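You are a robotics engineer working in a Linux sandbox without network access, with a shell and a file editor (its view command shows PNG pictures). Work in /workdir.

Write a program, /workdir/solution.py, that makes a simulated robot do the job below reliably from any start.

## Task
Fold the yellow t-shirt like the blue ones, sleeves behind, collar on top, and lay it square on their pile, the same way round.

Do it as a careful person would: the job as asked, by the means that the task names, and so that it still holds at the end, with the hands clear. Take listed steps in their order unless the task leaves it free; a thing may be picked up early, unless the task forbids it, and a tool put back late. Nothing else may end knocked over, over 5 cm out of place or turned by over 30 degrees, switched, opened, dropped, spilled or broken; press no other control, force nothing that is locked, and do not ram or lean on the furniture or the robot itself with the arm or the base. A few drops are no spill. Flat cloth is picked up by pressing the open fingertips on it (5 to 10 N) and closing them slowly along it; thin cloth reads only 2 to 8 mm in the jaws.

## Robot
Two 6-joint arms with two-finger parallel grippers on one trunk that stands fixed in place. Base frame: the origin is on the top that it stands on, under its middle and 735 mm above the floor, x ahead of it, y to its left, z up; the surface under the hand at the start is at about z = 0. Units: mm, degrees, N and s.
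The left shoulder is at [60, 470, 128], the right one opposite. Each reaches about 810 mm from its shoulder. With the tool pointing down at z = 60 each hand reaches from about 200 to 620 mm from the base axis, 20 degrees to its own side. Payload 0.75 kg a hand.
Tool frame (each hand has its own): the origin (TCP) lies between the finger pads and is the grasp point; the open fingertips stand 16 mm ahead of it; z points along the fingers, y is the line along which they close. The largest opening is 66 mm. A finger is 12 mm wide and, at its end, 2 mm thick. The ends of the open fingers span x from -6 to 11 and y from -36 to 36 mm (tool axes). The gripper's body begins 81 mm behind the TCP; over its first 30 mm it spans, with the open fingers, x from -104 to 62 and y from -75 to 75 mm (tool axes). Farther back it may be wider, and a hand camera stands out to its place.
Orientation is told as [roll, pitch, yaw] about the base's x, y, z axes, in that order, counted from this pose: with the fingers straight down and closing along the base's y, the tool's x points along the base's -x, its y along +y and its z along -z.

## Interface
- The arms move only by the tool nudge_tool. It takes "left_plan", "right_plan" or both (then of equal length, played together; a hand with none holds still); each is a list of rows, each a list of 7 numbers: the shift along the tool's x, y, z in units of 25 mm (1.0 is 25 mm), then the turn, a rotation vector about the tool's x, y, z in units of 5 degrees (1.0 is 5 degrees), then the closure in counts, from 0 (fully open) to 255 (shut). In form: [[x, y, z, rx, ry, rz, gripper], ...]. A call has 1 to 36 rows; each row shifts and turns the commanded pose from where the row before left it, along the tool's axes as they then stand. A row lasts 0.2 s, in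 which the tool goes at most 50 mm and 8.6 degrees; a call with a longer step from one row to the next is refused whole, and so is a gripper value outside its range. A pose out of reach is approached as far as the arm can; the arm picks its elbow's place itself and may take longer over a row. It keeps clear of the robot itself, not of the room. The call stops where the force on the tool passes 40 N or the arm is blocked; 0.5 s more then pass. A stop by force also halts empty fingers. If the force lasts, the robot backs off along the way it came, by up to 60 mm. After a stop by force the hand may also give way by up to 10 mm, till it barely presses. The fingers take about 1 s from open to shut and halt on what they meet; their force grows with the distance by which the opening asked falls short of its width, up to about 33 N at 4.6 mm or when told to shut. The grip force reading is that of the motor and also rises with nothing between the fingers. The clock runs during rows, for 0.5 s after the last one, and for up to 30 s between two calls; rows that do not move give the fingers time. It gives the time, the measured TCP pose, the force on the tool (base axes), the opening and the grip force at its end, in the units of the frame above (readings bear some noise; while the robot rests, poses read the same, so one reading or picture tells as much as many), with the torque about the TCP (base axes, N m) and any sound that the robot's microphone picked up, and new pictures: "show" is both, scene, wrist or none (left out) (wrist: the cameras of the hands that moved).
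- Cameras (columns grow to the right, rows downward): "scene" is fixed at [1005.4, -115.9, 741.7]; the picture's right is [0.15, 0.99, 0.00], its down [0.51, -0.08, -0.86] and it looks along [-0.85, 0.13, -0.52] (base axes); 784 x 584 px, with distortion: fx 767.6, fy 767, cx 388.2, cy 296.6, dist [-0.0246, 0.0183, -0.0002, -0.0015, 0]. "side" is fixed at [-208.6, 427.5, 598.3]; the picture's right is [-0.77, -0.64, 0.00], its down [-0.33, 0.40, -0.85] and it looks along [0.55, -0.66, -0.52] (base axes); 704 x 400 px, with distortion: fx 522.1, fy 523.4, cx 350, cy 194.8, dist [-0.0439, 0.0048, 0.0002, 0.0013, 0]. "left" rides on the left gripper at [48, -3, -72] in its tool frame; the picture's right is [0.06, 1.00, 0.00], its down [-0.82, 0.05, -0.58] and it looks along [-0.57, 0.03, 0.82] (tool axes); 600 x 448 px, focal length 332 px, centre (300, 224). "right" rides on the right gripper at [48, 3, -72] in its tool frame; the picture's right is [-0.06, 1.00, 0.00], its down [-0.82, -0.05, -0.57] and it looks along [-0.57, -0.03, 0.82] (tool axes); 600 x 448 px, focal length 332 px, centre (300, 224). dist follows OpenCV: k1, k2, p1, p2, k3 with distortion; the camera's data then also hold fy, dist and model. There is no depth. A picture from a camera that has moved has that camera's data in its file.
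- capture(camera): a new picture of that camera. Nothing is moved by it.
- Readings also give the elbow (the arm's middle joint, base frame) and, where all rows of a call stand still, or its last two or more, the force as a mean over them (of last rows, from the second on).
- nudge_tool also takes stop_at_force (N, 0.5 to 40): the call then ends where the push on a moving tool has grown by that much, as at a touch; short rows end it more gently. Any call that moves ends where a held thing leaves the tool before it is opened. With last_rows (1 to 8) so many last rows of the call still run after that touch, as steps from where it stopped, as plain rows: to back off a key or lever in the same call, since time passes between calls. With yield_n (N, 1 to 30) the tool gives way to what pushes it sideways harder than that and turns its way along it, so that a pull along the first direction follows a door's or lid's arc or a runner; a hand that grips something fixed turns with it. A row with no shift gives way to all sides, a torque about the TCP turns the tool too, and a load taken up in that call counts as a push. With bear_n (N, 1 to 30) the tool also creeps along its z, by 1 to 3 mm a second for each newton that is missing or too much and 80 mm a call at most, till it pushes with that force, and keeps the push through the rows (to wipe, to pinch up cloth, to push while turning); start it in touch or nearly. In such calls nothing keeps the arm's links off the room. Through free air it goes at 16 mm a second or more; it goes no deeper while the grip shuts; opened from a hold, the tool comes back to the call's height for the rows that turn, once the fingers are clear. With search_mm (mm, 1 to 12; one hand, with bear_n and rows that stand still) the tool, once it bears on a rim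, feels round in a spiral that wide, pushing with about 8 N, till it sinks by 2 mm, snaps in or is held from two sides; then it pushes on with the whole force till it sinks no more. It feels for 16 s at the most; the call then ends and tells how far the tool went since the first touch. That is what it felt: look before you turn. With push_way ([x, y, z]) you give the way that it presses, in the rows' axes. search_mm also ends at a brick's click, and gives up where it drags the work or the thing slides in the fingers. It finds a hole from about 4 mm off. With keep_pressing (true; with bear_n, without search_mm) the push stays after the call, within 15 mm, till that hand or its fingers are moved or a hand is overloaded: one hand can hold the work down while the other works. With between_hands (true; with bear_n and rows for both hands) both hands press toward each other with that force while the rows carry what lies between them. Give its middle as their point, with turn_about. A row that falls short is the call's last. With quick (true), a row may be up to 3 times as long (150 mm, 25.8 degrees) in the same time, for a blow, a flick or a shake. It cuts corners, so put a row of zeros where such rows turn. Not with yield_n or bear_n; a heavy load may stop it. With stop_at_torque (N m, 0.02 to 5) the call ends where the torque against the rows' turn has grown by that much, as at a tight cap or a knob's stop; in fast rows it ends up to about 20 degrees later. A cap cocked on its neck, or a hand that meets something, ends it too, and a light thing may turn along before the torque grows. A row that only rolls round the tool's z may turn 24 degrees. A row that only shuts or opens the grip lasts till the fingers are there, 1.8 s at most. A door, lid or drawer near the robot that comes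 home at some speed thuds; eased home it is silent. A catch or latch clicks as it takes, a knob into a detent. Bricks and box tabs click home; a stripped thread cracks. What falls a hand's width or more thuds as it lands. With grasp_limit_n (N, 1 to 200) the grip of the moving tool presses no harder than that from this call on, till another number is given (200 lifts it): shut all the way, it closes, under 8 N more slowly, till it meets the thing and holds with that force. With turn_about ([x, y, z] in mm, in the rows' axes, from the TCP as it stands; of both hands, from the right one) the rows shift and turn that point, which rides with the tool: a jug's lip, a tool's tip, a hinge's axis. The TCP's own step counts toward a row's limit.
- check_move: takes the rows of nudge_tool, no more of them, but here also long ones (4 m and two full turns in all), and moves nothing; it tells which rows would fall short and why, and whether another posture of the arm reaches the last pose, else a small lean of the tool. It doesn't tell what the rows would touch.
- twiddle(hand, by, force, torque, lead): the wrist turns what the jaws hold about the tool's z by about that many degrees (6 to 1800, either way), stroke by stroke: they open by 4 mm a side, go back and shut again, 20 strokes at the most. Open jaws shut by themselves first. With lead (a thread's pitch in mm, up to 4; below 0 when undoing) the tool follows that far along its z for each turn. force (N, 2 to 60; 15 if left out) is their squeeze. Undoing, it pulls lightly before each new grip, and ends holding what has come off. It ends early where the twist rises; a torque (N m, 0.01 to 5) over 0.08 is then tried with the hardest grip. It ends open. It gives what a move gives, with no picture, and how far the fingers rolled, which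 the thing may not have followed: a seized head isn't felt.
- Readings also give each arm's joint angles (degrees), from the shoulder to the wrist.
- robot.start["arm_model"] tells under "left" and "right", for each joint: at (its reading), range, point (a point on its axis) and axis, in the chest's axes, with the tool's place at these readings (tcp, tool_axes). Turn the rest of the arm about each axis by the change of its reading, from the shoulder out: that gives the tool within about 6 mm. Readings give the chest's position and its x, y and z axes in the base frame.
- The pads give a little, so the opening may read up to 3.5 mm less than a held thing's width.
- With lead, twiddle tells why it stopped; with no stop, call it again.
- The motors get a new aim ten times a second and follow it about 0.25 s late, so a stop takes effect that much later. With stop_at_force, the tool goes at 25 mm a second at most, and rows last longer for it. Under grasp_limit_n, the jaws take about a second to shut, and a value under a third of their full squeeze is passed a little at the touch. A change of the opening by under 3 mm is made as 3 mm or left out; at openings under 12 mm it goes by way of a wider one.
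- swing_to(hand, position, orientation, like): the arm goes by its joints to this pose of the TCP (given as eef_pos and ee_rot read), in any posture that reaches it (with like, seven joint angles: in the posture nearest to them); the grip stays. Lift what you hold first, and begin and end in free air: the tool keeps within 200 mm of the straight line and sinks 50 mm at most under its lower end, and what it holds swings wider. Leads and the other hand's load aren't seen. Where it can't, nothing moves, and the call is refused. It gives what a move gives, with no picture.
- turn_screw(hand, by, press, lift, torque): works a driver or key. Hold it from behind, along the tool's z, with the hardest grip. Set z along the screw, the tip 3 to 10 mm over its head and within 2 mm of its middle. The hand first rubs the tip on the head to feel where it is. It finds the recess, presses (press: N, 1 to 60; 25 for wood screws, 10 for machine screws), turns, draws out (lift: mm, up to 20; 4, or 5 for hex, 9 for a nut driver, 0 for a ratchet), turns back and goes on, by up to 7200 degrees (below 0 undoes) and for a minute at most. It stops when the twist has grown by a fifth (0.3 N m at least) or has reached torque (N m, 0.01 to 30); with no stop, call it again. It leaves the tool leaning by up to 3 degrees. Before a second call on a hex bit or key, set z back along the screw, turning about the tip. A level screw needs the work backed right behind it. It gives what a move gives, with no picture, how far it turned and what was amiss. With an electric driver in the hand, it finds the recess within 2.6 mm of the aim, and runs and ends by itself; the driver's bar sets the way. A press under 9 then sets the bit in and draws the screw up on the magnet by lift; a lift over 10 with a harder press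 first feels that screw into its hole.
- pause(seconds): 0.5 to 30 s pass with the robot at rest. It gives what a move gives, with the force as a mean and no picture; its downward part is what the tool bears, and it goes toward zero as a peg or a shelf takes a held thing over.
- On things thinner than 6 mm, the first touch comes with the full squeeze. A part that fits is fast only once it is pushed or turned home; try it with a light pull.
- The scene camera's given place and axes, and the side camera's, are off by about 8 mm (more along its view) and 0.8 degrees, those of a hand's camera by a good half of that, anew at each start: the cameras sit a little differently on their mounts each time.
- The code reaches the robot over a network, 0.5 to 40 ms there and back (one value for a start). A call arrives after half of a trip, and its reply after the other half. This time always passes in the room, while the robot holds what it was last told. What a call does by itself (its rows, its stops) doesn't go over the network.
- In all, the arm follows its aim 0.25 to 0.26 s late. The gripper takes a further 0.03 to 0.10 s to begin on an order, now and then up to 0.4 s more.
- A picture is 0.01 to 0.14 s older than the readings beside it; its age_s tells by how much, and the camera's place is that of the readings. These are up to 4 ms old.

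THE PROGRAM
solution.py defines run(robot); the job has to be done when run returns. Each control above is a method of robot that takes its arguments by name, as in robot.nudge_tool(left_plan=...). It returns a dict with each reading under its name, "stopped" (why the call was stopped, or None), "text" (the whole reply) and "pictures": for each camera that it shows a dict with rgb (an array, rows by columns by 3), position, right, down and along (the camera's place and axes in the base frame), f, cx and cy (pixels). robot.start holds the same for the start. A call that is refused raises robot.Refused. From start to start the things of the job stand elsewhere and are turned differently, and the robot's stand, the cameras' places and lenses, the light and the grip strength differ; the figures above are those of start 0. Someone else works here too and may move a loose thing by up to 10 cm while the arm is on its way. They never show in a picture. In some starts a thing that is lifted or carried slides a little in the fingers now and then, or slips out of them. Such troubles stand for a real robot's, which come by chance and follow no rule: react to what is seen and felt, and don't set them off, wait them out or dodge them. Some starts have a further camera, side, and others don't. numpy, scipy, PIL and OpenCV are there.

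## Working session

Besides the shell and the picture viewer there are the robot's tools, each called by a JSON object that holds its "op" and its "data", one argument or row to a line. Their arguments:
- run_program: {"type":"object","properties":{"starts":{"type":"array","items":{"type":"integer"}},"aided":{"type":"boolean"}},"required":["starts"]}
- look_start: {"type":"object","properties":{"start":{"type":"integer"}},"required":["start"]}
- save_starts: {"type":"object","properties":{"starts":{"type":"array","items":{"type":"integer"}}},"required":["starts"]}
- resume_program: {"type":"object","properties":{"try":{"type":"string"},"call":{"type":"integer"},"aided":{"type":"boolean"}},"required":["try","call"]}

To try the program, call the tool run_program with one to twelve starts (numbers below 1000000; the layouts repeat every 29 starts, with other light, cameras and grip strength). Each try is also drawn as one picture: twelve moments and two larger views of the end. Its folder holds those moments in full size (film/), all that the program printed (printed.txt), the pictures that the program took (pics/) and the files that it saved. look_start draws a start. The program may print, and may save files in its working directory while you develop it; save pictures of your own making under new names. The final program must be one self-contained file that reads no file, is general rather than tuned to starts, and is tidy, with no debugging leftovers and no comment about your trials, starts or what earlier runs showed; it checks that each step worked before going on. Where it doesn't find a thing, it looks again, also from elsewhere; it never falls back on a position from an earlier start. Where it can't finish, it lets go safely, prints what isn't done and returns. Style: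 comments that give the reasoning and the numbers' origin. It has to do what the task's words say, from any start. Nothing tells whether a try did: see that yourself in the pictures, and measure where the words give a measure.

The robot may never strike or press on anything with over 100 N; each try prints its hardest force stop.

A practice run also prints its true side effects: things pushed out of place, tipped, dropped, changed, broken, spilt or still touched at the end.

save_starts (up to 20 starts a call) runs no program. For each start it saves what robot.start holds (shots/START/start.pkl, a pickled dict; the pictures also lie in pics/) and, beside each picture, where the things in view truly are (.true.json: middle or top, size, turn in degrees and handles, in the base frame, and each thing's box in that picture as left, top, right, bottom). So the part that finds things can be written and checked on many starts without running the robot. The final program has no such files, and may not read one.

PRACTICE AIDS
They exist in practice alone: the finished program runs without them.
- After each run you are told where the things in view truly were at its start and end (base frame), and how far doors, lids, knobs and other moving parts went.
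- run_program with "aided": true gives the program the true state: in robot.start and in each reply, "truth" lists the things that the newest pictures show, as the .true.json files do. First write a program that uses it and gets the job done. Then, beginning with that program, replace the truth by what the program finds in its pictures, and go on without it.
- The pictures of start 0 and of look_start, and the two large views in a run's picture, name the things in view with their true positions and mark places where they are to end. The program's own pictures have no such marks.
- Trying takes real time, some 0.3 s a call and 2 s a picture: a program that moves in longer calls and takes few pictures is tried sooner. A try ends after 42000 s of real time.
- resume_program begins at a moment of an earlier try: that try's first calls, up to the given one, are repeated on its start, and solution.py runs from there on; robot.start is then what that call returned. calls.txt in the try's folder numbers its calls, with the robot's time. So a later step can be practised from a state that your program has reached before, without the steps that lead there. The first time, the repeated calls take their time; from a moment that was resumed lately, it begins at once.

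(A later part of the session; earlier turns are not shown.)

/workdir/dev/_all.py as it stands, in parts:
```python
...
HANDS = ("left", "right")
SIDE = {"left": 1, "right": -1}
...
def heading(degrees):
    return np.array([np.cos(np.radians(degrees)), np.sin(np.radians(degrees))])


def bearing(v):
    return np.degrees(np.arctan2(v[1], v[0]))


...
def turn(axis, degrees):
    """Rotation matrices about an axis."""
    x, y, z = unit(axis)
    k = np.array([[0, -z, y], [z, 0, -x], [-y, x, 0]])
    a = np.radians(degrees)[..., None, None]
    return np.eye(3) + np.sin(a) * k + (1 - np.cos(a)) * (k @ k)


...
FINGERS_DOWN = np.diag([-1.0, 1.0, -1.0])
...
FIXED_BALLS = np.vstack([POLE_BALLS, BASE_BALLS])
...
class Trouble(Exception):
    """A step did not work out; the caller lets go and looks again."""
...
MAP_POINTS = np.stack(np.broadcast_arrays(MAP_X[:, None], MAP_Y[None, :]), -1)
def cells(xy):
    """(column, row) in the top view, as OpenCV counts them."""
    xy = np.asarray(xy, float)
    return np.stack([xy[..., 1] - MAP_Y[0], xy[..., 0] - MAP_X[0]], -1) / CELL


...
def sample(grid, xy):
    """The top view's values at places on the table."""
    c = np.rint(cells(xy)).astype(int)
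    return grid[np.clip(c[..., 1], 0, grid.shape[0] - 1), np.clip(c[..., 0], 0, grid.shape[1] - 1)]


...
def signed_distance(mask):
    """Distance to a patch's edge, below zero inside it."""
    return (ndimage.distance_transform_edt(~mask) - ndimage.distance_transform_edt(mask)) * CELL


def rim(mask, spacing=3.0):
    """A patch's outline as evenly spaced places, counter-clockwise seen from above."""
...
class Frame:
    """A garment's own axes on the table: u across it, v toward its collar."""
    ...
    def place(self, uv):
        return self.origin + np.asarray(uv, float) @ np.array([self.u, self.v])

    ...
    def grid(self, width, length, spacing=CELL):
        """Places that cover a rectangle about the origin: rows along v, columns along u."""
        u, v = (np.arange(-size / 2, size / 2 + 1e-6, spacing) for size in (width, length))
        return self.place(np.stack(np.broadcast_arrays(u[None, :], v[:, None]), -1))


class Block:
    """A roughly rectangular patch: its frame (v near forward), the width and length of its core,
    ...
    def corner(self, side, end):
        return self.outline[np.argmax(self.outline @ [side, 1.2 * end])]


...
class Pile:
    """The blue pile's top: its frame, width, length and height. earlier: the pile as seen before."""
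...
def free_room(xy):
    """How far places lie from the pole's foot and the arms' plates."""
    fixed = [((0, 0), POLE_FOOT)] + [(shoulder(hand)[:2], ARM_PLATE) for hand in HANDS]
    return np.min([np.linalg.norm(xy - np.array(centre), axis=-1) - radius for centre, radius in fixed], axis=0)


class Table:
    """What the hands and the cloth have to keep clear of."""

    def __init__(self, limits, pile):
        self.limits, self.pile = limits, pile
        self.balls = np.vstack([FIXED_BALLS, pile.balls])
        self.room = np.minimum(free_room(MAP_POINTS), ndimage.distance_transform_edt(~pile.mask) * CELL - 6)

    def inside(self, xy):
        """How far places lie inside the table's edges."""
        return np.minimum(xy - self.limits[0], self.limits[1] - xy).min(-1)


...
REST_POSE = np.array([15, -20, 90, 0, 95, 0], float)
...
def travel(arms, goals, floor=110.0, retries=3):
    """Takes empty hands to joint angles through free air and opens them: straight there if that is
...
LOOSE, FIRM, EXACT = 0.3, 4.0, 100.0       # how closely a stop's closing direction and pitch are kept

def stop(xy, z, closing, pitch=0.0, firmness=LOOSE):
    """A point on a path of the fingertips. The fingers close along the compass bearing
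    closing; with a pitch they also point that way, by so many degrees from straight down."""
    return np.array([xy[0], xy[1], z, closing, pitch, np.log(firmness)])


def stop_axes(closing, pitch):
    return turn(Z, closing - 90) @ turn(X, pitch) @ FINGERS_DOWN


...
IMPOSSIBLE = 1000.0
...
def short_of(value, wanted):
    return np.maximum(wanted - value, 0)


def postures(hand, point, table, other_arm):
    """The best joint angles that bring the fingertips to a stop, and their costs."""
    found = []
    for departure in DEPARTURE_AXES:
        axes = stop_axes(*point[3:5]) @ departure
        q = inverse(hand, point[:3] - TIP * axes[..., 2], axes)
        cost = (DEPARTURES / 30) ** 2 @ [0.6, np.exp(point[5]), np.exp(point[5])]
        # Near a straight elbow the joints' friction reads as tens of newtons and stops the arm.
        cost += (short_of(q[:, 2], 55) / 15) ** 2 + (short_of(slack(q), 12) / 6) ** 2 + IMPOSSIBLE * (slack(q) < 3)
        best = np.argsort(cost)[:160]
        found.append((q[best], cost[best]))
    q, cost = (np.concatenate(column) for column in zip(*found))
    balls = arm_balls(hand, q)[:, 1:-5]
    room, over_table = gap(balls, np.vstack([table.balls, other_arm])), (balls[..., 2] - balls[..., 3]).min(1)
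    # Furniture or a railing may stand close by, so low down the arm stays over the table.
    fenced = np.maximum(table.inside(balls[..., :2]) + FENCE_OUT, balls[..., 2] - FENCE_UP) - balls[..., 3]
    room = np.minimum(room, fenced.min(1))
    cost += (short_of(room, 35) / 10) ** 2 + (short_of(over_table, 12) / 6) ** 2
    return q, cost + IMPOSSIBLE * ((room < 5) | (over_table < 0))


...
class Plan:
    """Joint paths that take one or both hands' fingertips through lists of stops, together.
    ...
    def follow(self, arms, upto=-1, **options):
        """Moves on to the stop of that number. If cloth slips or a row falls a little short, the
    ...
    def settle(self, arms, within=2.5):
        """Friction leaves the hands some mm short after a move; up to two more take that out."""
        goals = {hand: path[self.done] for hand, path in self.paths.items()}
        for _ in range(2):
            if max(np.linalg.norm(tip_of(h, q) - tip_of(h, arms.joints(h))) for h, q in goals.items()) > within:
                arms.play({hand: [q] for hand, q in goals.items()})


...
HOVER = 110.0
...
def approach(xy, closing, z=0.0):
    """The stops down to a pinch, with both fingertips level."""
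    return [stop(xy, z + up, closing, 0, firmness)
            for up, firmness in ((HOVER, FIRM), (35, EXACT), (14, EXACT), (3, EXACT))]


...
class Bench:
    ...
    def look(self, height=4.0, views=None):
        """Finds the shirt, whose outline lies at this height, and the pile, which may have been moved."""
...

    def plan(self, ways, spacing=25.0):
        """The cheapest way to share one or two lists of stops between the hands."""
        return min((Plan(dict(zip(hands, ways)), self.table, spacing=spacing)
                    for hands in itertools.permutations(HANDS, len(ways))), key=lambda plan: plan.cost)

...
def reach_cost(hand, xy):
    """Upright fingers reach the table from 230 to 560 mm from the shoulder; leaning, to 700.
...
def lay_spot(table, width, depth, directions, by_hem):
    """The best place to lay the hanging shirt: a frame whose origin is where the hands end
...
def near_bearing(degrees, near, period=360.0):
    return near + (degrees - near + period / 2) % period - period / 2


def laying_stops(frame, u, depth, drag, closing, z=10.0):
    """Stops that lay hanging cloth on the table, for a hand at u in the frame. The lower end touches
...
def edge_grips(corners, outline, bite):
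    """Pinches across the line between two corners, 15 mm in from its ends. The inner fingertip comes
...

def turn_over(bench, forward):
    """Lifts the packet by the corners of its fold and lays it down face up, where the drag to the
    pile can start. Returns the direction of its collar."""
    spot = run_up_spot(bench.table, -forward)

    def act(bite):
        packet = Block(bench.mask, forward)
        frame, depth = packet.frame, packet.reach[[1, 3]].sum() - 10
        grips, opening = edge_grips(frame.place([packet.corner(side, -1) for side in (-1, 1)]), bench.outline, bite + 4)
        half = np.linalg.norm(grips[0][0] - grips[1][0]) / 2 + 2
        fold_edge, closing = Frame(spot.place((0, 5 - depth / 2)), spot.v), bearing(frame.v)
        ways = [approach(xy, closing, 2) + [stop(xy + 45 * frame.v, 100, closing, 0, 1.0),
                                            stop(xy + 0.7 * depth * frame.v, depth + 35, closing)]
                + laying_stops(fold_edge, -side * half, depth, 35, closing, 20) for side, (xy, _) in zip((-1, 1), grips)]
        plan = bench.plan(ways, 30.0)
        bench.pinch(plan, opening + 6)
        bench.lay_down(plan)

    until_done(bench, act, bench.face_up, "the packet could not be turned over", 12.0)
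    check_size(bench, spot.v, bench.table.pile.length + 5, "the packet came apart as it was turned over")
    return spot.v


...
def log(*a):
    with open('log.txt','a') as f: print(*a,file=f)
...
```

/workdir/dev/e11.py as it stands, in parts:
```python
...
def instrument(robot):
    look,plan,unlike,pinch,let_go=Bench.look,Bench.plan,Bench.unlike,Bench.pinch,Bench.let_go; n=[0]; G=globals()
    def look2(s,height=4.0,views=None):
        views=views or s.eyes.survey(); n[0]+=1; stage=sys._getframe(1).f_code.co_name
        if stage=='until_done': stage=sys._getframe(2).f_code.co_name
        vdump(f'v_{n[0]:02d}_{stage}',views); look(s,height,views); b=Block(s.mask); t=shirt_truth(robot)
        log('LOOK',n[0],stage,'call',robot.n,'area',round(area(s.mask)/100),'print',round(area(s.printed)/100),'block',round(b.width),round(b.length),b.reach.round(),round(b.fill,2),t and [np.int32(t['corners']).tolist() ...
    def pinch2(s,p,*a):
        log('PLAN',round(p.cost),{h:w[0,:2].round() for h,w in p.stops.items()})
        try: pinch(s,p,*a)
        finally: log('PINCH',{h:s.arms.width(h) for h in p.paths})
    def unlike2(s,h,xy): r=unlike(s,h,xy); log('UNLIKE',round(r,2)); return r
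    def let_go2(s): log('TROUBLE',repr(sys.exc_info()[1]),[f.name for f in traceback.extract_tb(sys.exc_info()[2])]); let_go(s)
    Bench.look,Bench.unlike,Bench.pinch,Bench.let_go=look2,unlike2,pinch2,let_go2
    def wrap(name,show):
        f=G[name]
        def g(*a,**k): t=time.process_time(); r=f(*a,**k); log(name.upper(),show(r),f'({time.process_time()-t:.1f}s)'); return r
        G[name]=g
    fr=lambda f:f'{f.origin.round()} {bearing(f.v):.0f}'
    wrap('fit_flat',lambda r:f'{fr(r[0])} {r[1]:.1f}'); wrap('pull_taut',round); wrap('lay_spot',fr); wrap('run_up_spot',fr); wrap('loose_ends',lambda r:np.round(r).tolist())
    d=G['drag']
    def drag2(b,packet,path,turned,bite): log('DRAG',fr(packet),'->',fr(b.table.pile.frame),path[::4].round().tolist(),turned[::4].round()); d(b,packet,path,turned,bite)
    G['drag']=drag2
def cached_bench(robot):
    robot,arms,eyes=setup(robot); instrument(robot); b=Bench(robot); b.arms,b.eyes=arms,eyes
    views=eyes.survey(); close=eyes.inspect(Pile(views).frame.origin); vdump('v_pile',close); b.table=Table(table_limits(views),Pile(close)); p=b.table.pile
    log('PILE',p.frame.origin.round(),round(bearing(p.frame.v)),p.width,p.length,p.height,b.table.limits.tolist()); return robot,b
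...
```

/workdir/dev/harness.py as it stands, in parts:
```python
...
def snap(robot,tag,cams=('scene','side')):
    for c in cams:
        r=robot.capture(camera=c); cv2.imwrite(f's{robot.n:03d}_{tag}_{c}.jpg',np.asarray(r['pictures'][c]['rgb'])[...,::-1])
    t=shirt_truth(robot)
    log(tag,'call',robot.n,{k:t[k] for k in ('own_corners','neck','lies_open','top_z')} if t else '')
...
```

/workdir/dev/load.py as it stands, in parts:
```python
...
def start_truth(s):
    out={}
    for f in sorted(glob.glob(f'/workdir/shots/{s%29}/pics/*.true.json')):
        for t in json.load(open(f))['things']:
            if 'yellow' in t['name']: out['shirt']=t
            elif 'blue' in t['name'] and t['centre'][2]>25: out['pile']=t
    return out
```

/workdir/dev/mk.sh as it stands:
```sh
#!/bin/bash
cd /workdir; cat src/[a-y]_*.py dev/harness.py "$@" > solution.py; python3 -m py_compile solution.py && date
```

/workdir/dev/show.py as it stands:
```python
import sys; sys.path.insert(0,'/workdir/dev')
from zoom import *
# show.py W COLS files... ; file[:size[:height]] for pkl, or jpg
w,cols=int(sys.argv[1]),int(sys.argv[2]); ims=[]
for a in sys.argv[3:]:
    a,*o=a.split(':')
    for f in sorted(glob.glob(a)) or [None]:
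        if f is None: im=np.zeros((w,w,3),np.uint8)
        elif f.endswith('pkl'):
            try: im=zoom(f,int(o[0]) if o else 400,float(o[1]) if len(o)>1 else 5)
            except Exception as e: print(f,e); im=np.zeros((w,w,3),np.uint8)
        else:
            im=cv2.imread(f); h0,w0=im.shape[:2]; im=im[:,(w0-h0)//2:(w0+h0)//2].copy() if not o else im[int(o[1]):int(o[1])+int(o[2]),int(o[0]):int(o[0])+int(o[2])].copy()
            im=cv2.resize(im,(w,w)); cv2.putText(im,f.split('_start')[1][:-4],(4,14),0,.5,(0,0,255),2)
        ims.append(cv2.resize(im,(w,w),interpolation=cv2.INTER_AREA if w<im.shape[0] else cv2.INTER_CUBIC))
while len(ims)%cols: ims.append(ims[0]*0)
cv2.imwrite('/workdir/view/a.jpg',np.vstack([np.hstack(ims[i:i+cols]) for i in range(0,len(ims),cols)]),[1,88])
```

View /workdir/view/a.jpg

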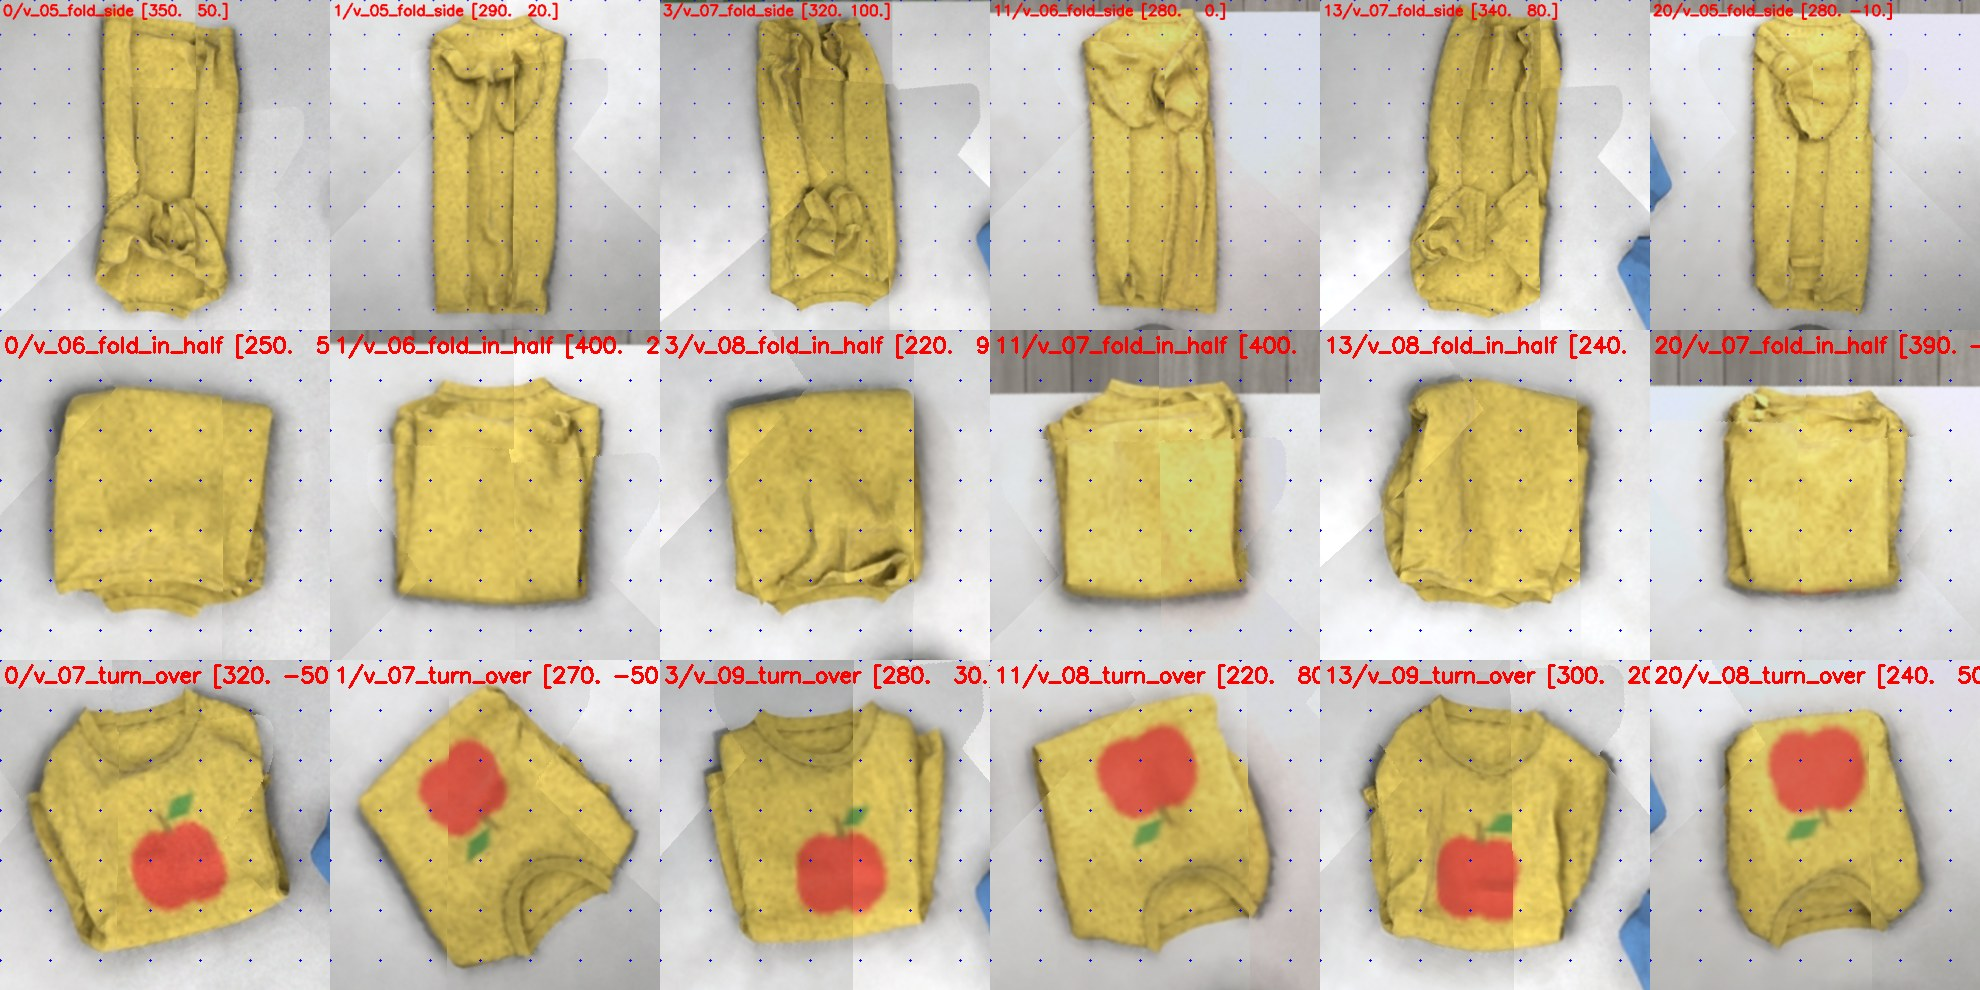

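```bash
cd /workdir && ls runs/011_start19/ runs/012_start4 runs/013_start19 | tr '\n' ' '; sed -n '/def transfer/,/^def [a-z]/p;/def carry/,/^def [a-z]/p' runs/011_start19/solution.py | head -60; python3 dev/show.py 330 6 $(for k in 4 5; do for s in 0 1 4 11 19 20; do [ $k = 4 ] && echo runs/011_start$s/v_$k.pkl:330:14 || echo runs/011_start$s/v_$k.pkl:330:50; done; done)
```

```text
runs/011_start19/: calls.txt film film.png log.txt pics printed.txt s022_ataut_scene.jpg s023_ataut_side.jpg s044_btaut_scene.jpg s045_btaut_side.jpg s126_tpinch_left.jpg s128_thang_scene.jpg s129_thang_side.jpg s131_tover_scene.jpg s132_tover_side.jpg s135_tlaid_left.jpg s136_tlaid_scene.jpg s137_tlaid_side.jpg s147_end_scene.jpg s148_end_side.jpg solution.py v_0.pkl v_1.pkl v_2.pkl v_31.pkl v_32.pkl v_4.pkl v_5.pkl v_pile.pkl  runs/012_start4: calls.txt film film.png log.txt pics printed.txt s014_up_scene.jpg s015_up_side.jpg s018_down_side.jpg s019_down_left.jpg solution.py v_s.pkl  runs/013_start19: calls.txt film film.png log.txt pics printed.txt s014_up_scene.jpg s015_up_side.jpg s019_down_side.jpg s020_down_left.jpg solution.py v_s.pkl 
```

View /workdir/view/a.jpg

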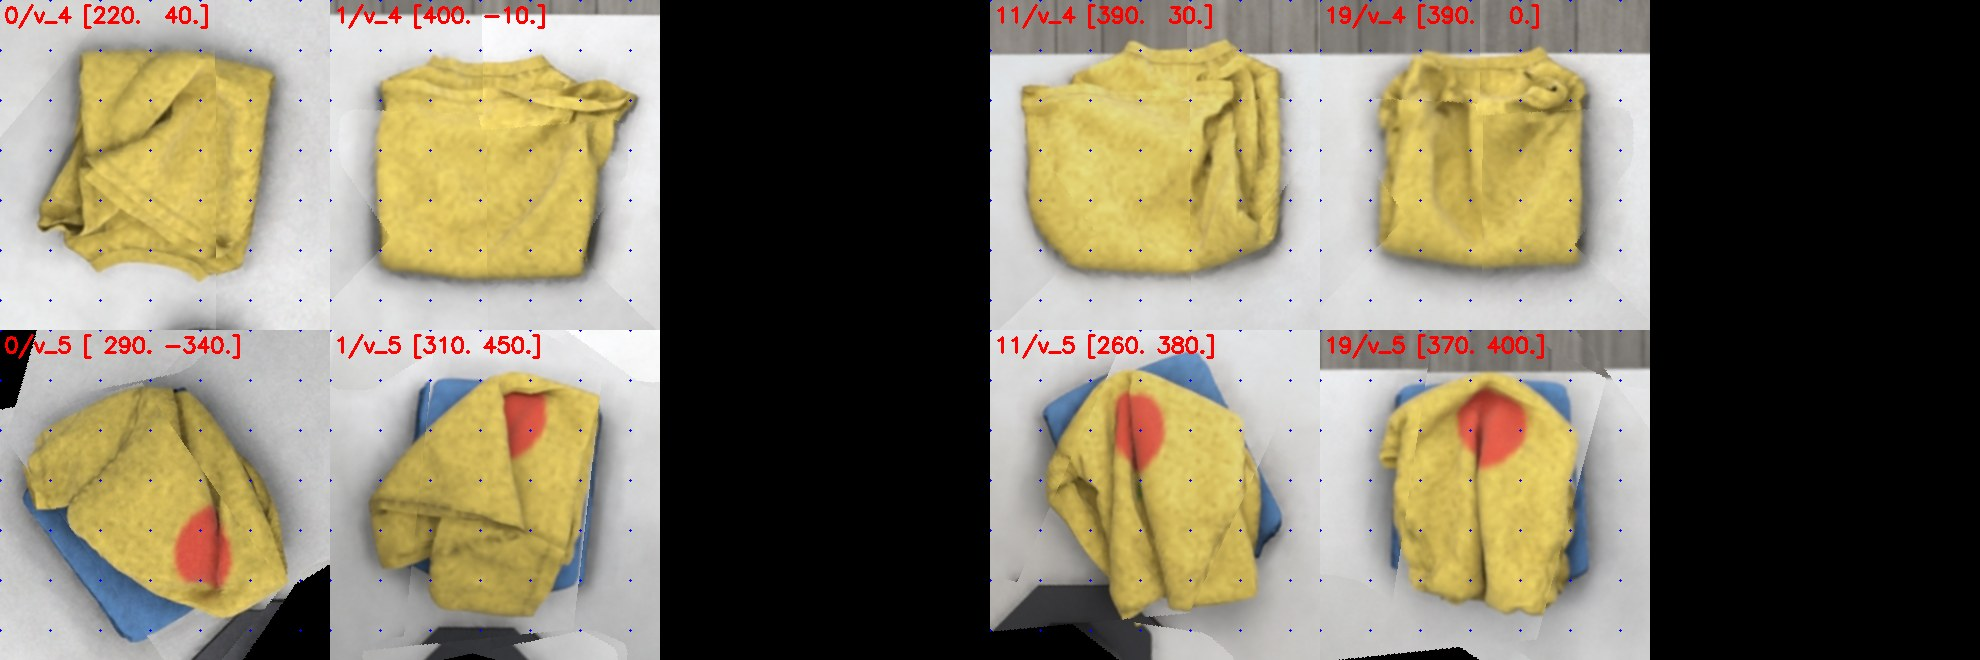

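```bash
cd /workdir && cp -r src src_v2 && rm src/g_drag.py && python3 - <<'E'
def sub(f,a,b):
    s=open(f).read(); assert s.count(a)==1,(f,a,s.count(a)); open(f,'w').write(s.replace(a,b))
sub('src/d_grip.py','''def stop(xy, z, closing, pitch=0.0, firmness=LOOSE):
    """A point on a path of the fingertips. The fingers close along the compass bearing
    closing; with a pitch they also point that way, by so many degrees from straight down."""
    return np.array([xy[0], xy[1], z, closing, pitch, np.log(firmness)])


def stop_axes(closing, pitch):
    return turn(Z, closing - 90) @ turn(X, pitch) @ FINGERS_DOWN
''','''def stop(xy, z, closing, pitch=0.0, firmness=LOOSE, lean=0.0):
    """A point on a path of the fingertips. The fingers close along the compass bearing closing; with
    a pitch they also point that way, by so many degrees from straight down, with a lean to its left."""
    return np.array([xy[0], xy[1], z, closing, pitch, np.log(firmness), lean])


def stop_axes(point):
    return turn(Z, point[3] - 90) @ turn(X, point[4]) @ turn(Y, point[6]) @ FINGERS_DOWN
''')
sub('src/d_grip.py',"stop_axes(*point[3:5])","stop_axes(point)")
sub('src/d_grip.py',"@ [0.6, np.exp","@ [0.6 + abs(point[6]) / 5, np.exp")
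sub('src/b_see.py','''    def __init__(self, limits, pile):
        self.limits, self.pile = limits, pile
        self.balls = np.vstack([FIXED_BALLS, pile.balls])
''','''    def __init__(self, limits, pile, pushing=False):
        self.limits, self.pile = limits, pile
        self.balls = FIXED_BALLS if pushing else np.vstack([FIXED_BALLS, pile.balls])
''')
sub('src/d_grip.py','''    def plan(self, ways, spacing=25.0):
        """The cheapest way to share one or two lists of stops between the hands."""
        return min((Plan(dict(zip(hands, ways)), self.table, spacing=spacing)''','''    def plan(self, ways, spacing=25.0, table=None):
        """The cheapest way to share one or two lists of stops between the hands."""
        return min((Plan(dict(zip(hands, ways)), table or self.table, spacing=spacing)''')
E
cat > src/g_pile.py <<'E'


# --------------------------------------------------------- sliding the pile
# A packet keeps its shape only while both hands hold it, and the pile mostly stands beyond one
# hand's reach. Then the pile is slid to where both reach it, and back again with the shirt on it.

FRICTION_RADIUS = 80.0        # mean distance of the pile's underside from its middle
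# Pushes: the side that leads (degrees from the collar), the slant of the way from that,
# the way's length, and how far the pile turns on it.
PUSHES = np.array(list(itertools.product((0, 90, 180, 270), (-20, -10, 0, 10, 20),
                                         (15, 25, 40, 60, 80, 100, 125, 150, 180, 210, 250), range(-40, 41, 5))), float)


def placed(centres, directions, points):
    """Where points (u, v) lie on the table for many frames at once."""
    v = np.moveaxis(heading(directions), 0, -1)[..., None, :]
    points = np.asarray(points, float)
    return centres[..., None, :] + points[:, :1] * v[..., ::-1] * [1, -1] + points[:, 1:] * v


def pushes(table, frame, room, judge):
    """Pushes that take the pile from this frame to a better one, best first. Each is given as
    the places of the fingertips, the bearings of the push, and the frame that it should end in.
    room: the top view of the distance to obstacles. judge: the cost of middles and bearings."""
    pile = table.pile
    side, slant, length, turned = PUSHES.T[..., None]
    directions = bearing(frame.v) + turned * np.linspace(0, 1, 9)
    steps = np.moveaxis(heading((directions[:, 1:] + directions[:, :-1]) / 2 + side + slant) * length / 8, 0, -1)
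    centres = frame.origin + np.cumsum(np.pad(steps, ((0, 0), (1, 0), (0, 0))), axis=1)
    # The line of the force has to pass midway between the two fingertips: then the pile stays flush with them.
    depth, breadth = np.where(side % 180, pile.width, pile.length) / 2, np.where(side % 180, pile.length, pile.width) / 2
    aside = (FRICTION_RADIUS ** 2 * np.radians(turned) / length + depth * np.sin(np.radians(slant))) / np.cos(np.radians(slant))
    ahead = np.moveaxis(heading(directions + side), 0, -1)
    fingers = centres - depth[..., None] * ahead + aside[..., None] * ahead[..., ::-1] * [1, -1]
    edges = placed(centres, directions, np.array(list(itertools.product((-1, -0.5, 0, 0.5, 1), repeat=2))) * [pile.width, pile.length] / 2)
    clear = np.minimum(sample(room, edges), table.inside(edges) + 10).min(2)
    cost = judge(centres[:, -1], directions[:, -1]) + (length / 300 + (slant / 25) ** 2 + (turned / 40) ** 2)[:, 0]
    cost += IMPOSSIBLE * (np.abs(aside) > breadth - 50)[:, 0] + (short_of(clear.min(1), min(12, clear[0, 0])) / 2) ** 2
    # The hand comes down 30 mm behind the pile, and its wrist leans farther back.
    behind = fingers - 30 * ahead
    cost += (short_of(sample(room, behind[:, 0]), 40) / 8) ** 2 + (short_of(free_room(behind).min(1), 55) / 8) ** 2
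    cost += np.min([reach_cost(hand, fingers - 40 * ahead).max(1) for hand in HANDS], axis=0) / 3
    for i in np.argsort(cost)[:8]:
        yield fingers[i], directions[i] + side[i], Frame(centres[i, -1], heading(directions[i, -1]))


def pushing_stops(fingers, ways):
    """The open fingers lean so that only their tips touch, 10 mm up: they push the lowest shirt,
    and the others ride on it. A fingertip's side lies 7 mm from its middle."""
    def behind(i, back, z):
        return stop(fingers[i] - (7 + back) * heading(ways[i]), z, ways[i] - 90, 0, EXACT, 25)

    return [behind(0, 28, HOVER + 20), behind(0, 24, 30), behind(0, 22, 10)] + \
        [behind(i, 0, 10) for i in range(len(fingers))] + [behind(-1, 25, 14), behind(-1, 35, HOVER + 20)]


def push(bench, frame, room, judge):
    """Pushes the pile once. Returns the frame that it should then lie in."""
    table = Table(bench.table.limits, bench.table.pile, pushing=True)
    for fingers, ways, end in pushes(table, frame, room, judge):
        plan = bench.plan([pushing_stops(fingers, ways)], 25.0, table)
        if plan.cost < 300:
            travel(bench.arms, {hand: plan.paths[hand][0] if hand in plan.paths else REST_POSE for hand in HANDS})
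            plan.follow(bench.arms, 2)
            plan.settle(bench.arms)
            plan.follow(bench.arms, -3, step=15.0)
            plan.follow(bench.arms)
            return end
    raise Trouble("no hand can get behind the pile")


def laying_cost(centres, directions):
    """How awkward it is for the two hands to lay the packet on a pile in these frames."""
    cost = (np.sin(np.radians(directions)) / 0.6) ** 2
    for hand in HANDS:
        held = np.where((np.cos(np.radians(directions)) * SIDE[hand] > 0)[..., None, None],
                        *(placed(centres, directions, [(u, -105), (u, 125)]) for u in (-70, 70)))
        cost = cost + (reach_cost(hand, held) % IMPOSSIBLE).sum(-1) + ((short_of(free_room(held), 70) / 8) ** 2).sum(-1)
    return cost


def distance_from(home):
    """The judge of pushes that are to bring the pile back."""
    return lambda centres, directions: np.hypot(np.linalg.norm(centres - home.origin, axis=-1),
                                                3 * near_bearing(directions - bearing(home.v), 0)) / 5
E
python3 - <<'E'
s=open('/workdir/src/f_fold.py').read()
i=s.index('def turn_over(')
s=s[:i]+'''def turning_plan(bench, packet, bite):
    """Lifts the packet by the corners of its fold and lays it face up on the pile. Returns the plan and the opening."""
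    pile, frame, depth = bench.table.pile, packet.frame, packet.reach[[1, 3]].sum()
    grips, opening = edge_grips(frame.place([packet.corner(side, -1) for side in (-1, 1)]), bench.outline, bite + 4)
    half, closing = np.linalg.norm(grips[0][0] - grips[1][0]) / 2 + 2, bearing(frame.v)
    fold_edge, raised = Frame(pile.frame.place((0, 8 - pile.length / 2)), pile.frame.v), [0, 0, pile.height + 6, 0, 0, 0, 0]
    ways = [approach(xy, closing, 2) + [stop(xy + 45 * frame.v, 100, closing, 0, 1.0),
                                        stop(xy + 0.7 * depth * frame.v, depth + pile.height + 25, closing)]
            + [point + raised for point in laying_stops(fold_edge, -side * half, depth, 20, closing, 20)]
            for side, (xy, _) in zip((-1, 1), grips)]
    return bench.plan(ways, 30.0), opening + 6
'''
open('/workdir/src/f_fold.py','w').write(s)
E
cat > dev/nominal.py <<'E'
"""Kinematic check of the whole job on synthetic outlines, for all layouts."""
import sys; sys.path.insert(0,'/workdir/dev')
from load import *
import _all as A, types
def poly(frame,pts):
    m=np.zeros(MAP_POINTS.shape[:2],np.uint8); cv2.fillPoly(m,[np.int32(np.rint(cells(frame.place(pts))))],1); return m>0
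def rect(w,l): return [(-w/2,-l/2),(w/2,-l/2),(w/2,l/2),(-w/2,l/2)]
def pile_at(frame):
    p=Pile.__new__(Pile); p.frame=frame; p.width,p.length,p.height=189.,225.,36.
    p.mask=poly(p.frame,rect(174,206)); tops=p.frame.grid(p.width-50,p.length-60,spacing=(p.width-50)/4).reshape(-1,2); p.balls=np.c_[tops,np.full(len(tops),14),np.full(len(tops),28)]; return p
def true_table(s):
    t=start_truth(s).get('pile',{'centre':[175,125],'yaw':90}); p=pile_at(Frame(t['centre'][:2],heading(t['yaw']+90)))
    lim=np.array([[-200,-580],[504,680]] if t['centre'][1]>0 else [[-54,-676],[600,600]],float)
    for f in glob.glob(f'/workdir/runs/*_start*/log.txt'):
        if int(re.search(r'start(\d+)',f).group(1))%29==s:
            m=re.search(r'PILE .*(\[\[.*\]\])',open(f).read())
            if m: lim=np.array(eval(m.group(1)))
    return Table(lim,p)
HALF=[(155,0),(155,250),(195,255),(220,350),(125,395),(50,430)]
def shirt(frame,folded):
    pts=[]
    for side in (1,-1):
        h=[(82,0),(88,400),(50,430)] if side in folded else HALF
        pts+=[(side*u,v) for u,v in (h if side>0 else h[::-1])]
    return poly(frame,pts)
class B(Bench):
    def __init__(s,table): s.table=table; s.costs=[]; s.next=None; s.arms=None
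    def set(s,m): s.mask=m; s.outline=rim(m); s.printed=m&False
    def pinch(s,plan,*a): s.costs.append(f"{''.join(h[0] for h in plan.paths)}{plan.cost:.0f}"); s.last=plan
    def lay_down(s,*a): raise StopIteration
def tryit(f,*a):
    try: f(*a)
    except StopIteration: pass
A.travel=lambda *a:0; Plan.settle=lambda *a:0
LAST=[]
Plan.follow=lambda s,*a,**k:LAST.append(s)
fr=lambda f:f'({f.origin[0]:.0f},{f.origin[1]:.0f},{bearing(f.v):.0f})'
if __name__=='__main__':
  for s in map(int,sys.argv[1:]):
    T=true_table(s); b=B(T); fw=0 if T.pile.frame.v[0]<0 else 180; home=T.pile.frame
    S=lay_spot(T,300,415,np.arange(-50,51,10)+fw,True); F=Frame(S.place((0,-25)),S.v)
    b.set(poly(Frame(F.place((0,325)),F.v),rect(180,210))); room=np.minimum(free_room(MAP_POINTS),signed_distance(b.mask)); out=[]; f=home
    try:
        for k in range(4):
            c=laying_cost(f.origin,bearing(f.v)); pc=turning_plan(b,Block(b.mask,F.v),24)[0].cost; out.append(f'{fr(f)} h{c:.0f} p{pc:.0f}')
            if c<8 and pc<200 or k==3: break
            f=push(b,f,room,laying_cost); out.append(f'>{list(LAST[-1].paths)[0][0]}{LAST[-1].cost:.0f}>'); b.table=Table(T.limits,pile_at(f))
        out.append('| back')
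        for k in range(5):
            if distance_from(home)(f.origin,bearing(f.v))<3: break
            f=push(b,f,free_room(MAP_POINTS),distance_from(home)); out.append(f'>{list(LAST[-1].paths)[0][0]}{LAST[-1].cost:.0f}> {fr(f)}')
    except Trouble as e: out.append(str(e))
    print(f'{s:2d} lay {fr(S)}',*out,flush=True)
E
cat > dev/nomall.sh <<'E'
cd /workdir; export OMP_NUM_THREADS=1 OPENBLAS_NUM_THREADS=1; (python3 ${1:-dev/nominal.py} $(seq 0 2 28) > /tmp/n0.txt 2>&1 & sleep 1; python3 ${1:-dev/nominal.py} $(seq 1 2 27) > /tmp/n1.txt 2>&1; wait); sort -n -s /tmp/n0.txt /tmp/n1.txt
E
time bash dev/nomall.sh
```

```text
 0 lay (520,15,170) (271,-322,35) h59 p7523 >r3> (240,-147,5) h1 p77 | back >r5> (271,-322,35)
 1 lay (100,0,0) (315,444,172) h154 p30678 >l3> (270,199,-173) h11 p67 >l1> (195,169,-163) h5 p66 | back >l112> (388,328,-158) >l3> (321,460,172) >l1> (316,446,172)
 2 lay (90,-135,0) (175,125,180) h50 p56 >l7> (235,120,170) h0 p53 | back >l3> (175,125,180)
 3 lay (510,105,180) (167,-238,20) h94 p139 >r19> (344,-125,25) h2 p53 | back >r71> (162,-230,15) >r1> (177,-231,15) >r1> (170,-218,20) >r33> (178,-231,20)
 4 lay (100,0,0) (321,482,145) h193 p46235 >l4> (310,234,170) h22 p80 >l2> (300,196,180) h10 p69 >l12> (201,183,-165) h6 p65 | back >l36> (383,287,-175) >l3> (356,492,150) >l20> (336,477,145) >l8> (327,490,145)
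 5 lay (100,-30,0) (310,334,148) h64 p6529 >l3> (236,173,-177) h4 p53 | back >l2> (310,334,148)
 6 lay (90,-45,0) (416,303,-177) h56 p15615 >l1> (349,136,173) h4 p75 | back >l19> (386,312,-177) >l1> (387,297,-177) >l1> (386,312,-177) >l1> (387,297,-177) >l1> (386,312,-177)
 7 lay (530,75,170) (162,-197,21) h49 p121 >r5> (291,-120,21) h1 p63 | back >r38> (162,-197,21)
 8 lay (100,-45,0) (254,247,146) h41 p82 >l4> (226,153,-179) h2 p50 | back >l5> (254,247,146)
 9 lay (540,30,160) (161,-188,-22) h8 p90 >r33> (213,-75,-7) h0 p71 | back >l1> (161,-188,-22)
10 lay (520,30,170) (249,-233,-12) h22 p76 >r2> (235,-134,8) h1 p80 | back >l3> (249,-233,-12)
11 lay (100,0,0) (286,370,-157) h160 p18792 >l2> (264,192,-177) h9 p63 >l2> (205,184,-167) h6 p63 | back >l36> (351,288,-162) >l2> (299,349,-157) >l1> (298,364,-152) >l1> (288,353,-152) >l1> (298,364,-152)
12 lay (100,-15,0) (295,347,159) h96 p5381 >l4> (238,178,-176) h5 p56 | back >l3> (295,347,159)
13 lay (530,45,170) (152,-234,24) h115 p154 >r21> (326,-117,24) h1 p71 | back >r62> (177,-217,24) >r1> (162,-221,24) >r1> (152,-210,24) >r124> (160,-222,24)
14 lay (530,75,170) (123,-192,-19) h36 p6184 >r61> (298,-166,16) h4 p64 | back >r13> (123,-192,-19)
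15 lay (100,0,0) (394,415,-151) h127 p51695 >l1> (358,172,174) h9 p97 >l116> (211,142,-171) h2 p74 | back >l6> (310,369,164) >l1> (326,426,-156) >l2> (349,393,-156) >l2> (361,401,-156) >l1> (357,415,-151)
16 lay (530,75,170) (169,-194,-13) h10 p98 >r30> (197,-72,-13) h0 p71 | back >l1> (169,-194,-13)
17 lay (520,30,170) (93,-240,-10) h107 p5232 >r126> (323,-156,30) h4 p66 | back >r36> (93,-240,-10)
18 lay (90,-60,0) (202,221,171) h36 p63 >l1> (-2,172,176) h2 p2310 >l29> (12,166,176) h2 p2317 >l1> (-3,164,176) h1 p2337 | back >l28> (201,213,171)
19 lay (100,0,0) (380,393,-179) h97 p27420 >l1> (312,194,-179) h11 p72 >l28> (188,176,-164) h5 p65 | back >l85> (358,299,-164) >l1> (378,397,-179)
20 lay (100,0,0) (303,320,-158) h67 p12861 >l4> (175,194,-153) h10 p80 >l1> (-0,165,172) h2 p2278 >l12> (14,161,177) h2 p2301 | back >l24> (243,253,-153) >l1> (301,309,-158)
21 lay (520,15,170) (271,-274,11) h44 p101 >r2> (247,-151,11) h1 p75 | back >r3> (271,-274,11)
22 lay (110,-90,0) (253,188,154) h12 p62 >l2> (234,131,169) h0 p49 | back >r1> (253,188,154)
23 lay (100,0,0) (321,367,-148) h101 p22862 >l3> (167,170,-148) h9 p78 >l33> (203,187,-163) h7 p66 | back >l39> (358,325,-133) >l5> (320,372,-148)
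24 lay (530,45,170) (140,-228,-4) h49 p1127 >r34> (366,-130,31) h4 p58 | back >r85> (140,-228,-4)
25 lay (100,-30,0) (278,303,176) h95 p116 >l3> (229,161,-174) h3 p54 | back >l3> (278,303,176)
26 lay (530,45,150) (179,-118,1) h17 p5193 >r32> (219,-116,6) h0 p128 | back >r1> (179,-118,1)
27 lay (110,-60,0) (291,242,144) h27 p88 >l3> (256,150,174) h2 p52 | back >l3> (291,242,144)
28 lay (530,60,180) (85,-229,17) h142 p4232 >r97> (212,-150,7) h1 p83 | back >r2> (96,-196,17) >r187> (95,-221,17)
real	1m31.815s
user	2m51.482s
sys	0m1.760s
```

```bash
cd /workdir && sed -n '/^import traceback/,/^def run/p' dev/e11.py | sed '$d' | grep -v "G\['drag'\]\|def drag2" | sed "s/ wrap('run_up_spot',fr);//" >> dev/harness.py && cat > dev/e12.py <<'E'
def blue(robot):
    return [(np.int32(t['centre']).tolist(),round(near_bearing(t['yaw']+90,0)),t['tilt']) for t in robot.truth or [] if 'blue' in t['name']]
def run(robot):
    robot,bench=cached_bench(robot); fr=lambda f:f'{f.origin.round()} {bearing(f.v):.0f}'
    try:
        bench.look(10.); home=bench.table.pile.frame; log('TRUE',blue(robot))
        room=np.minimum(free_room(MAP_POINTS),signed_distance(bench.mask))
        for k,judge in enumerate((lambda c,d:laying_cost(c,d)+100*(c[...,0]<150),distance_from(home),distance_from(home))):
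            f=bench.table.pile.frame
            if k==2 and judge(f.origin,bearing(f.v))<3: break
            end=push(bench,f,room,judge); snap(robot,f'p{k}',('scene',))
            old=bench.table.pile; old.frame=end; bench.look(10.)
            log('PUSH',fr(f),'->',fr(end),'seen',fr(bench.table.pile.frame),'TRUE',blue(robot))
    except Exception: log(traceback.format_exc())
E
bash dev/mk.sh dev/e12.py
```

```text
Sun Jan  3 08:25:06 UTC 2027
```

{"op": "run_program", "data": {
  "starts": [0,1,4,11,13,15,19,24],
  "aided": true
}}

```text
start 0: the program ran to its end; ended at 42 s after 25 calls; force stops 0; side effects: tee pile is still touched; picture: runs/020_start0/film.png
truly, at the start (base frame, mm): yellow t-shirt middle [210.0, -41.0, 31.0], its own corners (two of the hem, then the upper outer ends) [[180.0, -57.0, 8.0], [206.0, -60.0, 1.0], [280.0, -119.0, 1.0], [169.0, 54.0, 2.0]], the middle of its top edge [251.0, -18.0, 2.0], 21% lying open; folded blue t-shirt middle [271.0, -322.0, 31.0], turned -55.0 degrees; folded blue t-shirt middle [274.0, -322.0, 10.0], turned -56.0 degrees
truly, at the end (base frame, mm): yellow t-shirt middle [210.0, -41.0, 31.0], its own corners (two of the hem, then the upper outer ends) [[180.0, -57.0, 8.0], [206.0, -60.0, 1.0], [280.0, -119.0, 1.0], [169.0, 54.0, 2.0]], the middle of its top edge [251.0, -18.0, 2.0], 21% lying open; folded blue t-shirt middle [255.0, -281.0, 31.0], turned -68.0 degrees; folded blue t-shirt middle [257.0, -280.0, 10.0], turned -69.0 degrees

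start 1: the program ran to its end; ended at 96 s after 51 calls; force stops 0; side effects: none; picture: runs/020_start1/film.png
truly, at the start (base frame, mm): yellow t-shirt middle [304.0, 53.0, 31.0], its own corners (two of the hem, then the upper outer ends) [[338.0, 52.0, 8.0], [316.0, 68.0, 1.0], [278.0, 153.0, 1.0], [295.0, -51.0, 2.0]], the middle of its top edge [257.0, 51.0, 2.0], 21% lying open; folded blue t-shirt middle [315.0, 444.0, 31.0], turned 82.0 degrees; folded blue t-shirt middle [313.0, 446.0, 10.0], turned 81.0 degrees
truly, at the end (base frame, mm): yellow t-shirt middle [330.0, 162.0, 24.0], its own corners (two of the hem, then the upper outer ends) [[340.0, 98.0, 6.0], [327.0, 141.0, 1.0], [370.0, 331.0, 1.0], [233.0, 46.0, 3.0]], the middle of its top edge [275.0, 160.0, 2.0], 28% lying open; folded blue t-shirt middle [317.0, 433.0, 31.0], turned 86.0 degrees; folded blue t-shirt middle [314.0, 435.0, 10.0], turned 85.0 degrees

start 4: the program ran to its end; ended at 75 s after 41 calls; force stops 0; side effects: none; picture: runs/020_start4/film.png
truly, at the start (base frame, mm): yellow t-shirt middle [321.0, 76.0, 31.0], its own corners (two of the hem, then the upper outer ends) [[354.0, 82.0, 8.0], [330.0, 93.0, 1.0], [280.0, 172.0, 1.0], [328.0, -27.0, 2.0]], the middle of its top edge [274.0, 68.0, 2.0], 22% lying open; folded blue t-shirt middle [321.0, 482.0, 31.0], turned 55.0 degrees; folded blue t-shirt middle [320.0, 485.0, 10.0], turned 54.0 degrees
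truly, at the end (base frame, mm): yellow t-shirt middle [321.0, 76.0, 31.0], its own corners (two of the hem, then the upper outer ends) [[354.0, 82.0, 8.0], [330.0, 93.0, 1.0], [280.0, 172.0, 1.0], [328.0, -27.0, 2.0]], the middle of its top edge [274.0, 68.0, 2.0], 22% lying open; folded blue t-shirt middle [323.0, 489.0, 31.0], turned 55.0 degrees; folded blue t-shirt middle [321.0, 490.0, 10.0], turned 55.0 degrees

start 11: the program ran to its end; ended at 97 s after 54 calls; force stops 0; side effects: tee pile was pushed out of place; picture: runs/020_start11/film.png
truly, at the start (base frame, mm): yellow t-shirt middle [291.0, -48.0, 31.0], its own corners (two of the hem, then the upper outer ends) [[321.0, -32.0, 8.0], [294.0, -29.0, 1.0], [221.0, 29.0, 1.0], [332.0, -142.0, 2.0]], the middle of its top edge [250.0, -71.0, 2.0], 21% lying open; folded blue t-shirt middle [286.0, 370.0, 31.0], turned 113.0 degrees; folded blue t-shirt middle [283.0, 371.0, 10.0], turned 112.0 degrees
truly, at the end (base frame, mm): yellow t-shirt middle [306.0, 31.0, 20.0], its own corners (two of the hem, then the upper outer ends) [[322.0, 121.0, 4.0], [295.0, 91.0, 1.0], [210.0, 34.0, 1.0], [383.0, -86.0, 4.0]], the middle of its top edge [281.0, -65.0, 6.0], 32% lying open; folded blue t-shirt middle [331.0, 326.0, 31.0], turned 113.0 degrees; folded blue t-shirt middle [329.0, 325.0, 10.0], turned 112.0 degrees

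start 13: the program ran to its end; ended at 39 s after 23 calls; force stops 0; side effects: none; picture: runs/020_start13/film.png
truly, at the start (base frame, mm): yellow t-shirt middle [131.0, 150.0, 31.0], its own corners (two of the hem, then the upper outer ends) [[98.0, 147.0, 8.0], [121.0, 134.0, 1.0], [167.0, 52.0, 1.0], [130.0, 254.0, 2.0]], the middle of its top edge [178.0, 156.0, 2.0], 21% lying open; folded blue t-shirt middle [152.0, -234.0, 31.0], turned -66.0 degrees; folded blue t-shirt middle [156.0, -235.0, 10.0], turned -67.0 degrees
truly, at the end (base frame, mm): yellow t-shirt middle [131.0, 150.0, 31.0], its own corners (two of the hem, then the upper outer ends) [[98.0, 147.0, 8.0], [121.0, 134.0, 1.0], [167.0, 52.0, 1.0], [130.0, 254.0, 2.0]], the middle of its top edge [178.0, 156.0, 2.0], 21% lying open; folded blue t-shirt middle [152.0, -234.0, 31.0], turned -66.0 degrees; folded blue t-shirt middle [156.0, -235.0, 10.0], turned -67.0 degrees

start 15: the program ran to its end; ended at 81 s after 43 calls; force stops 0; side effects: none; picture: runs/020_start15/film.png
truly, at the start (base frame, mm): yellow t-shirt middle [273.0, 66.0, 31.0], its own corners (two of the hem, then the upper outer ends) [[303.0, 82.0, 8.0], [277.0, 85.0, 1.0], [204.0, 144.0, 1.0], [313.0, -29.0, 2.0]], the middle of its top edge [232.0, 44.0, 2.0], 21% lying open; folded blue t-shirt middle [394.0, 415.0, 31.0], turned 119.0 degrees; folded blue t-shirt middle [391.0, 416.0, 10.0], turned 118.0 degrees
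truly, at the end (base frame, mm): yellow t-shirt middle [273.0, 66.0, 30.0], its own corners (two of the hem, then the upper outer ends) [[303.0, 82.0, 8.0], [277.0, 85.0, 1.0], [204.0, 144.0, 1.0], [313.0, -29.0, 2.0]], the middle of its top edge [232.0, 44.0, 2.0], 21% lying open; folded blue t-shirt middle [392.0, 419.0, 31.0], turned 116.0 degrees; folded blue t-shirt middle [393.0, 419.0, 10.0], turned 115.0 degrees

start 19: the program ran to its end; ended at 113 s after 58 calls; force stops 0; side effects: none; picture: runs/020_start19/film.png
truly, at the start (base frame, mm): yellow t-shirt middle [313.0, 55.0, 31.0], its own corners (two of the hem, then the upper outer ends) [[343.0, 70.0, 8.0], [317.0, 74.0, 1.0], [245.0, 134.0, 1.0], [352.0, -41.0, 2.0]], the middle of its top edge [272.0, 33.0, 2.0], 22% lying open; folded blue t-shirt middle [380.0, 393.0, 31.0], turned 91.0 degrees; folded blue t-shirt middle [377.0, 396.0, 10.0], turned 90.0 degrees
truly, at the end (base frame, mm): yellow t-shirt middle [328.0, 117.0, 22.0], its own corners (two of the hem, then the upper outer ends) [[347.0, 193.0, 6.0], [323.0, 162.0, 1.0], [234.0, 138.0, 1.0], [390.0, 0.0, 13.0]], the middle of its top edge [294.0, 36.0, 4.0], 30% lying open; folded blue t-shirt middle [378.0, 376.0, 31.0], turned 90.0 degrees; folded blue t-shirt middle [376.0, 377.0, 10.0], turned 89.0 degrees

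start 24: the program ran to its end; ended at 46 s after 22 calls; force stops 1, the hardest at 40 N; side effects: tee pile was pushed out of place; picture: runs/020_start24/film.png
truly, at the start (base frame, mm): yellow t-shirt middle [168.0, 161.0, 31.0], its own corners (two of the hem, then the upper outer ends) [[139.0, 143.0, 8.0], [166.0, 142.0, 1.0], [243.0, 88.0, 1.0], [121.0, 253.0, 2.0]], the middle of its top edge [208.0, 186.0, 2.0], 21% lying open; folded blue t-shirt middle [140.0, -228.0, 31.0], turned -94.0 degrees; folded blue t-shirt middle [142.0, -231.0, 10.0], turned -95.0 degrees
truly, at the end (base frame, mm): yellow t-shirt middle [168.0, 161.0, 31.0], its own corners (two of the hem, then the upper outer ends) [[139.0, 143.0, 8.0], [166.0, 142.0, 1.0], [243.0, 88.0, 1.0], [121.0, 253.0, 2.0]], the middle of its top edge [208.0, 186.0, 2.0], 21% lying open; folded blue t-shirt middle [358.0, -166.0, 31.0], turned -60.0 degrees; folded blue t-shirt middle [361.0, -168.0, 10.0], turned -59.0 degrees
```

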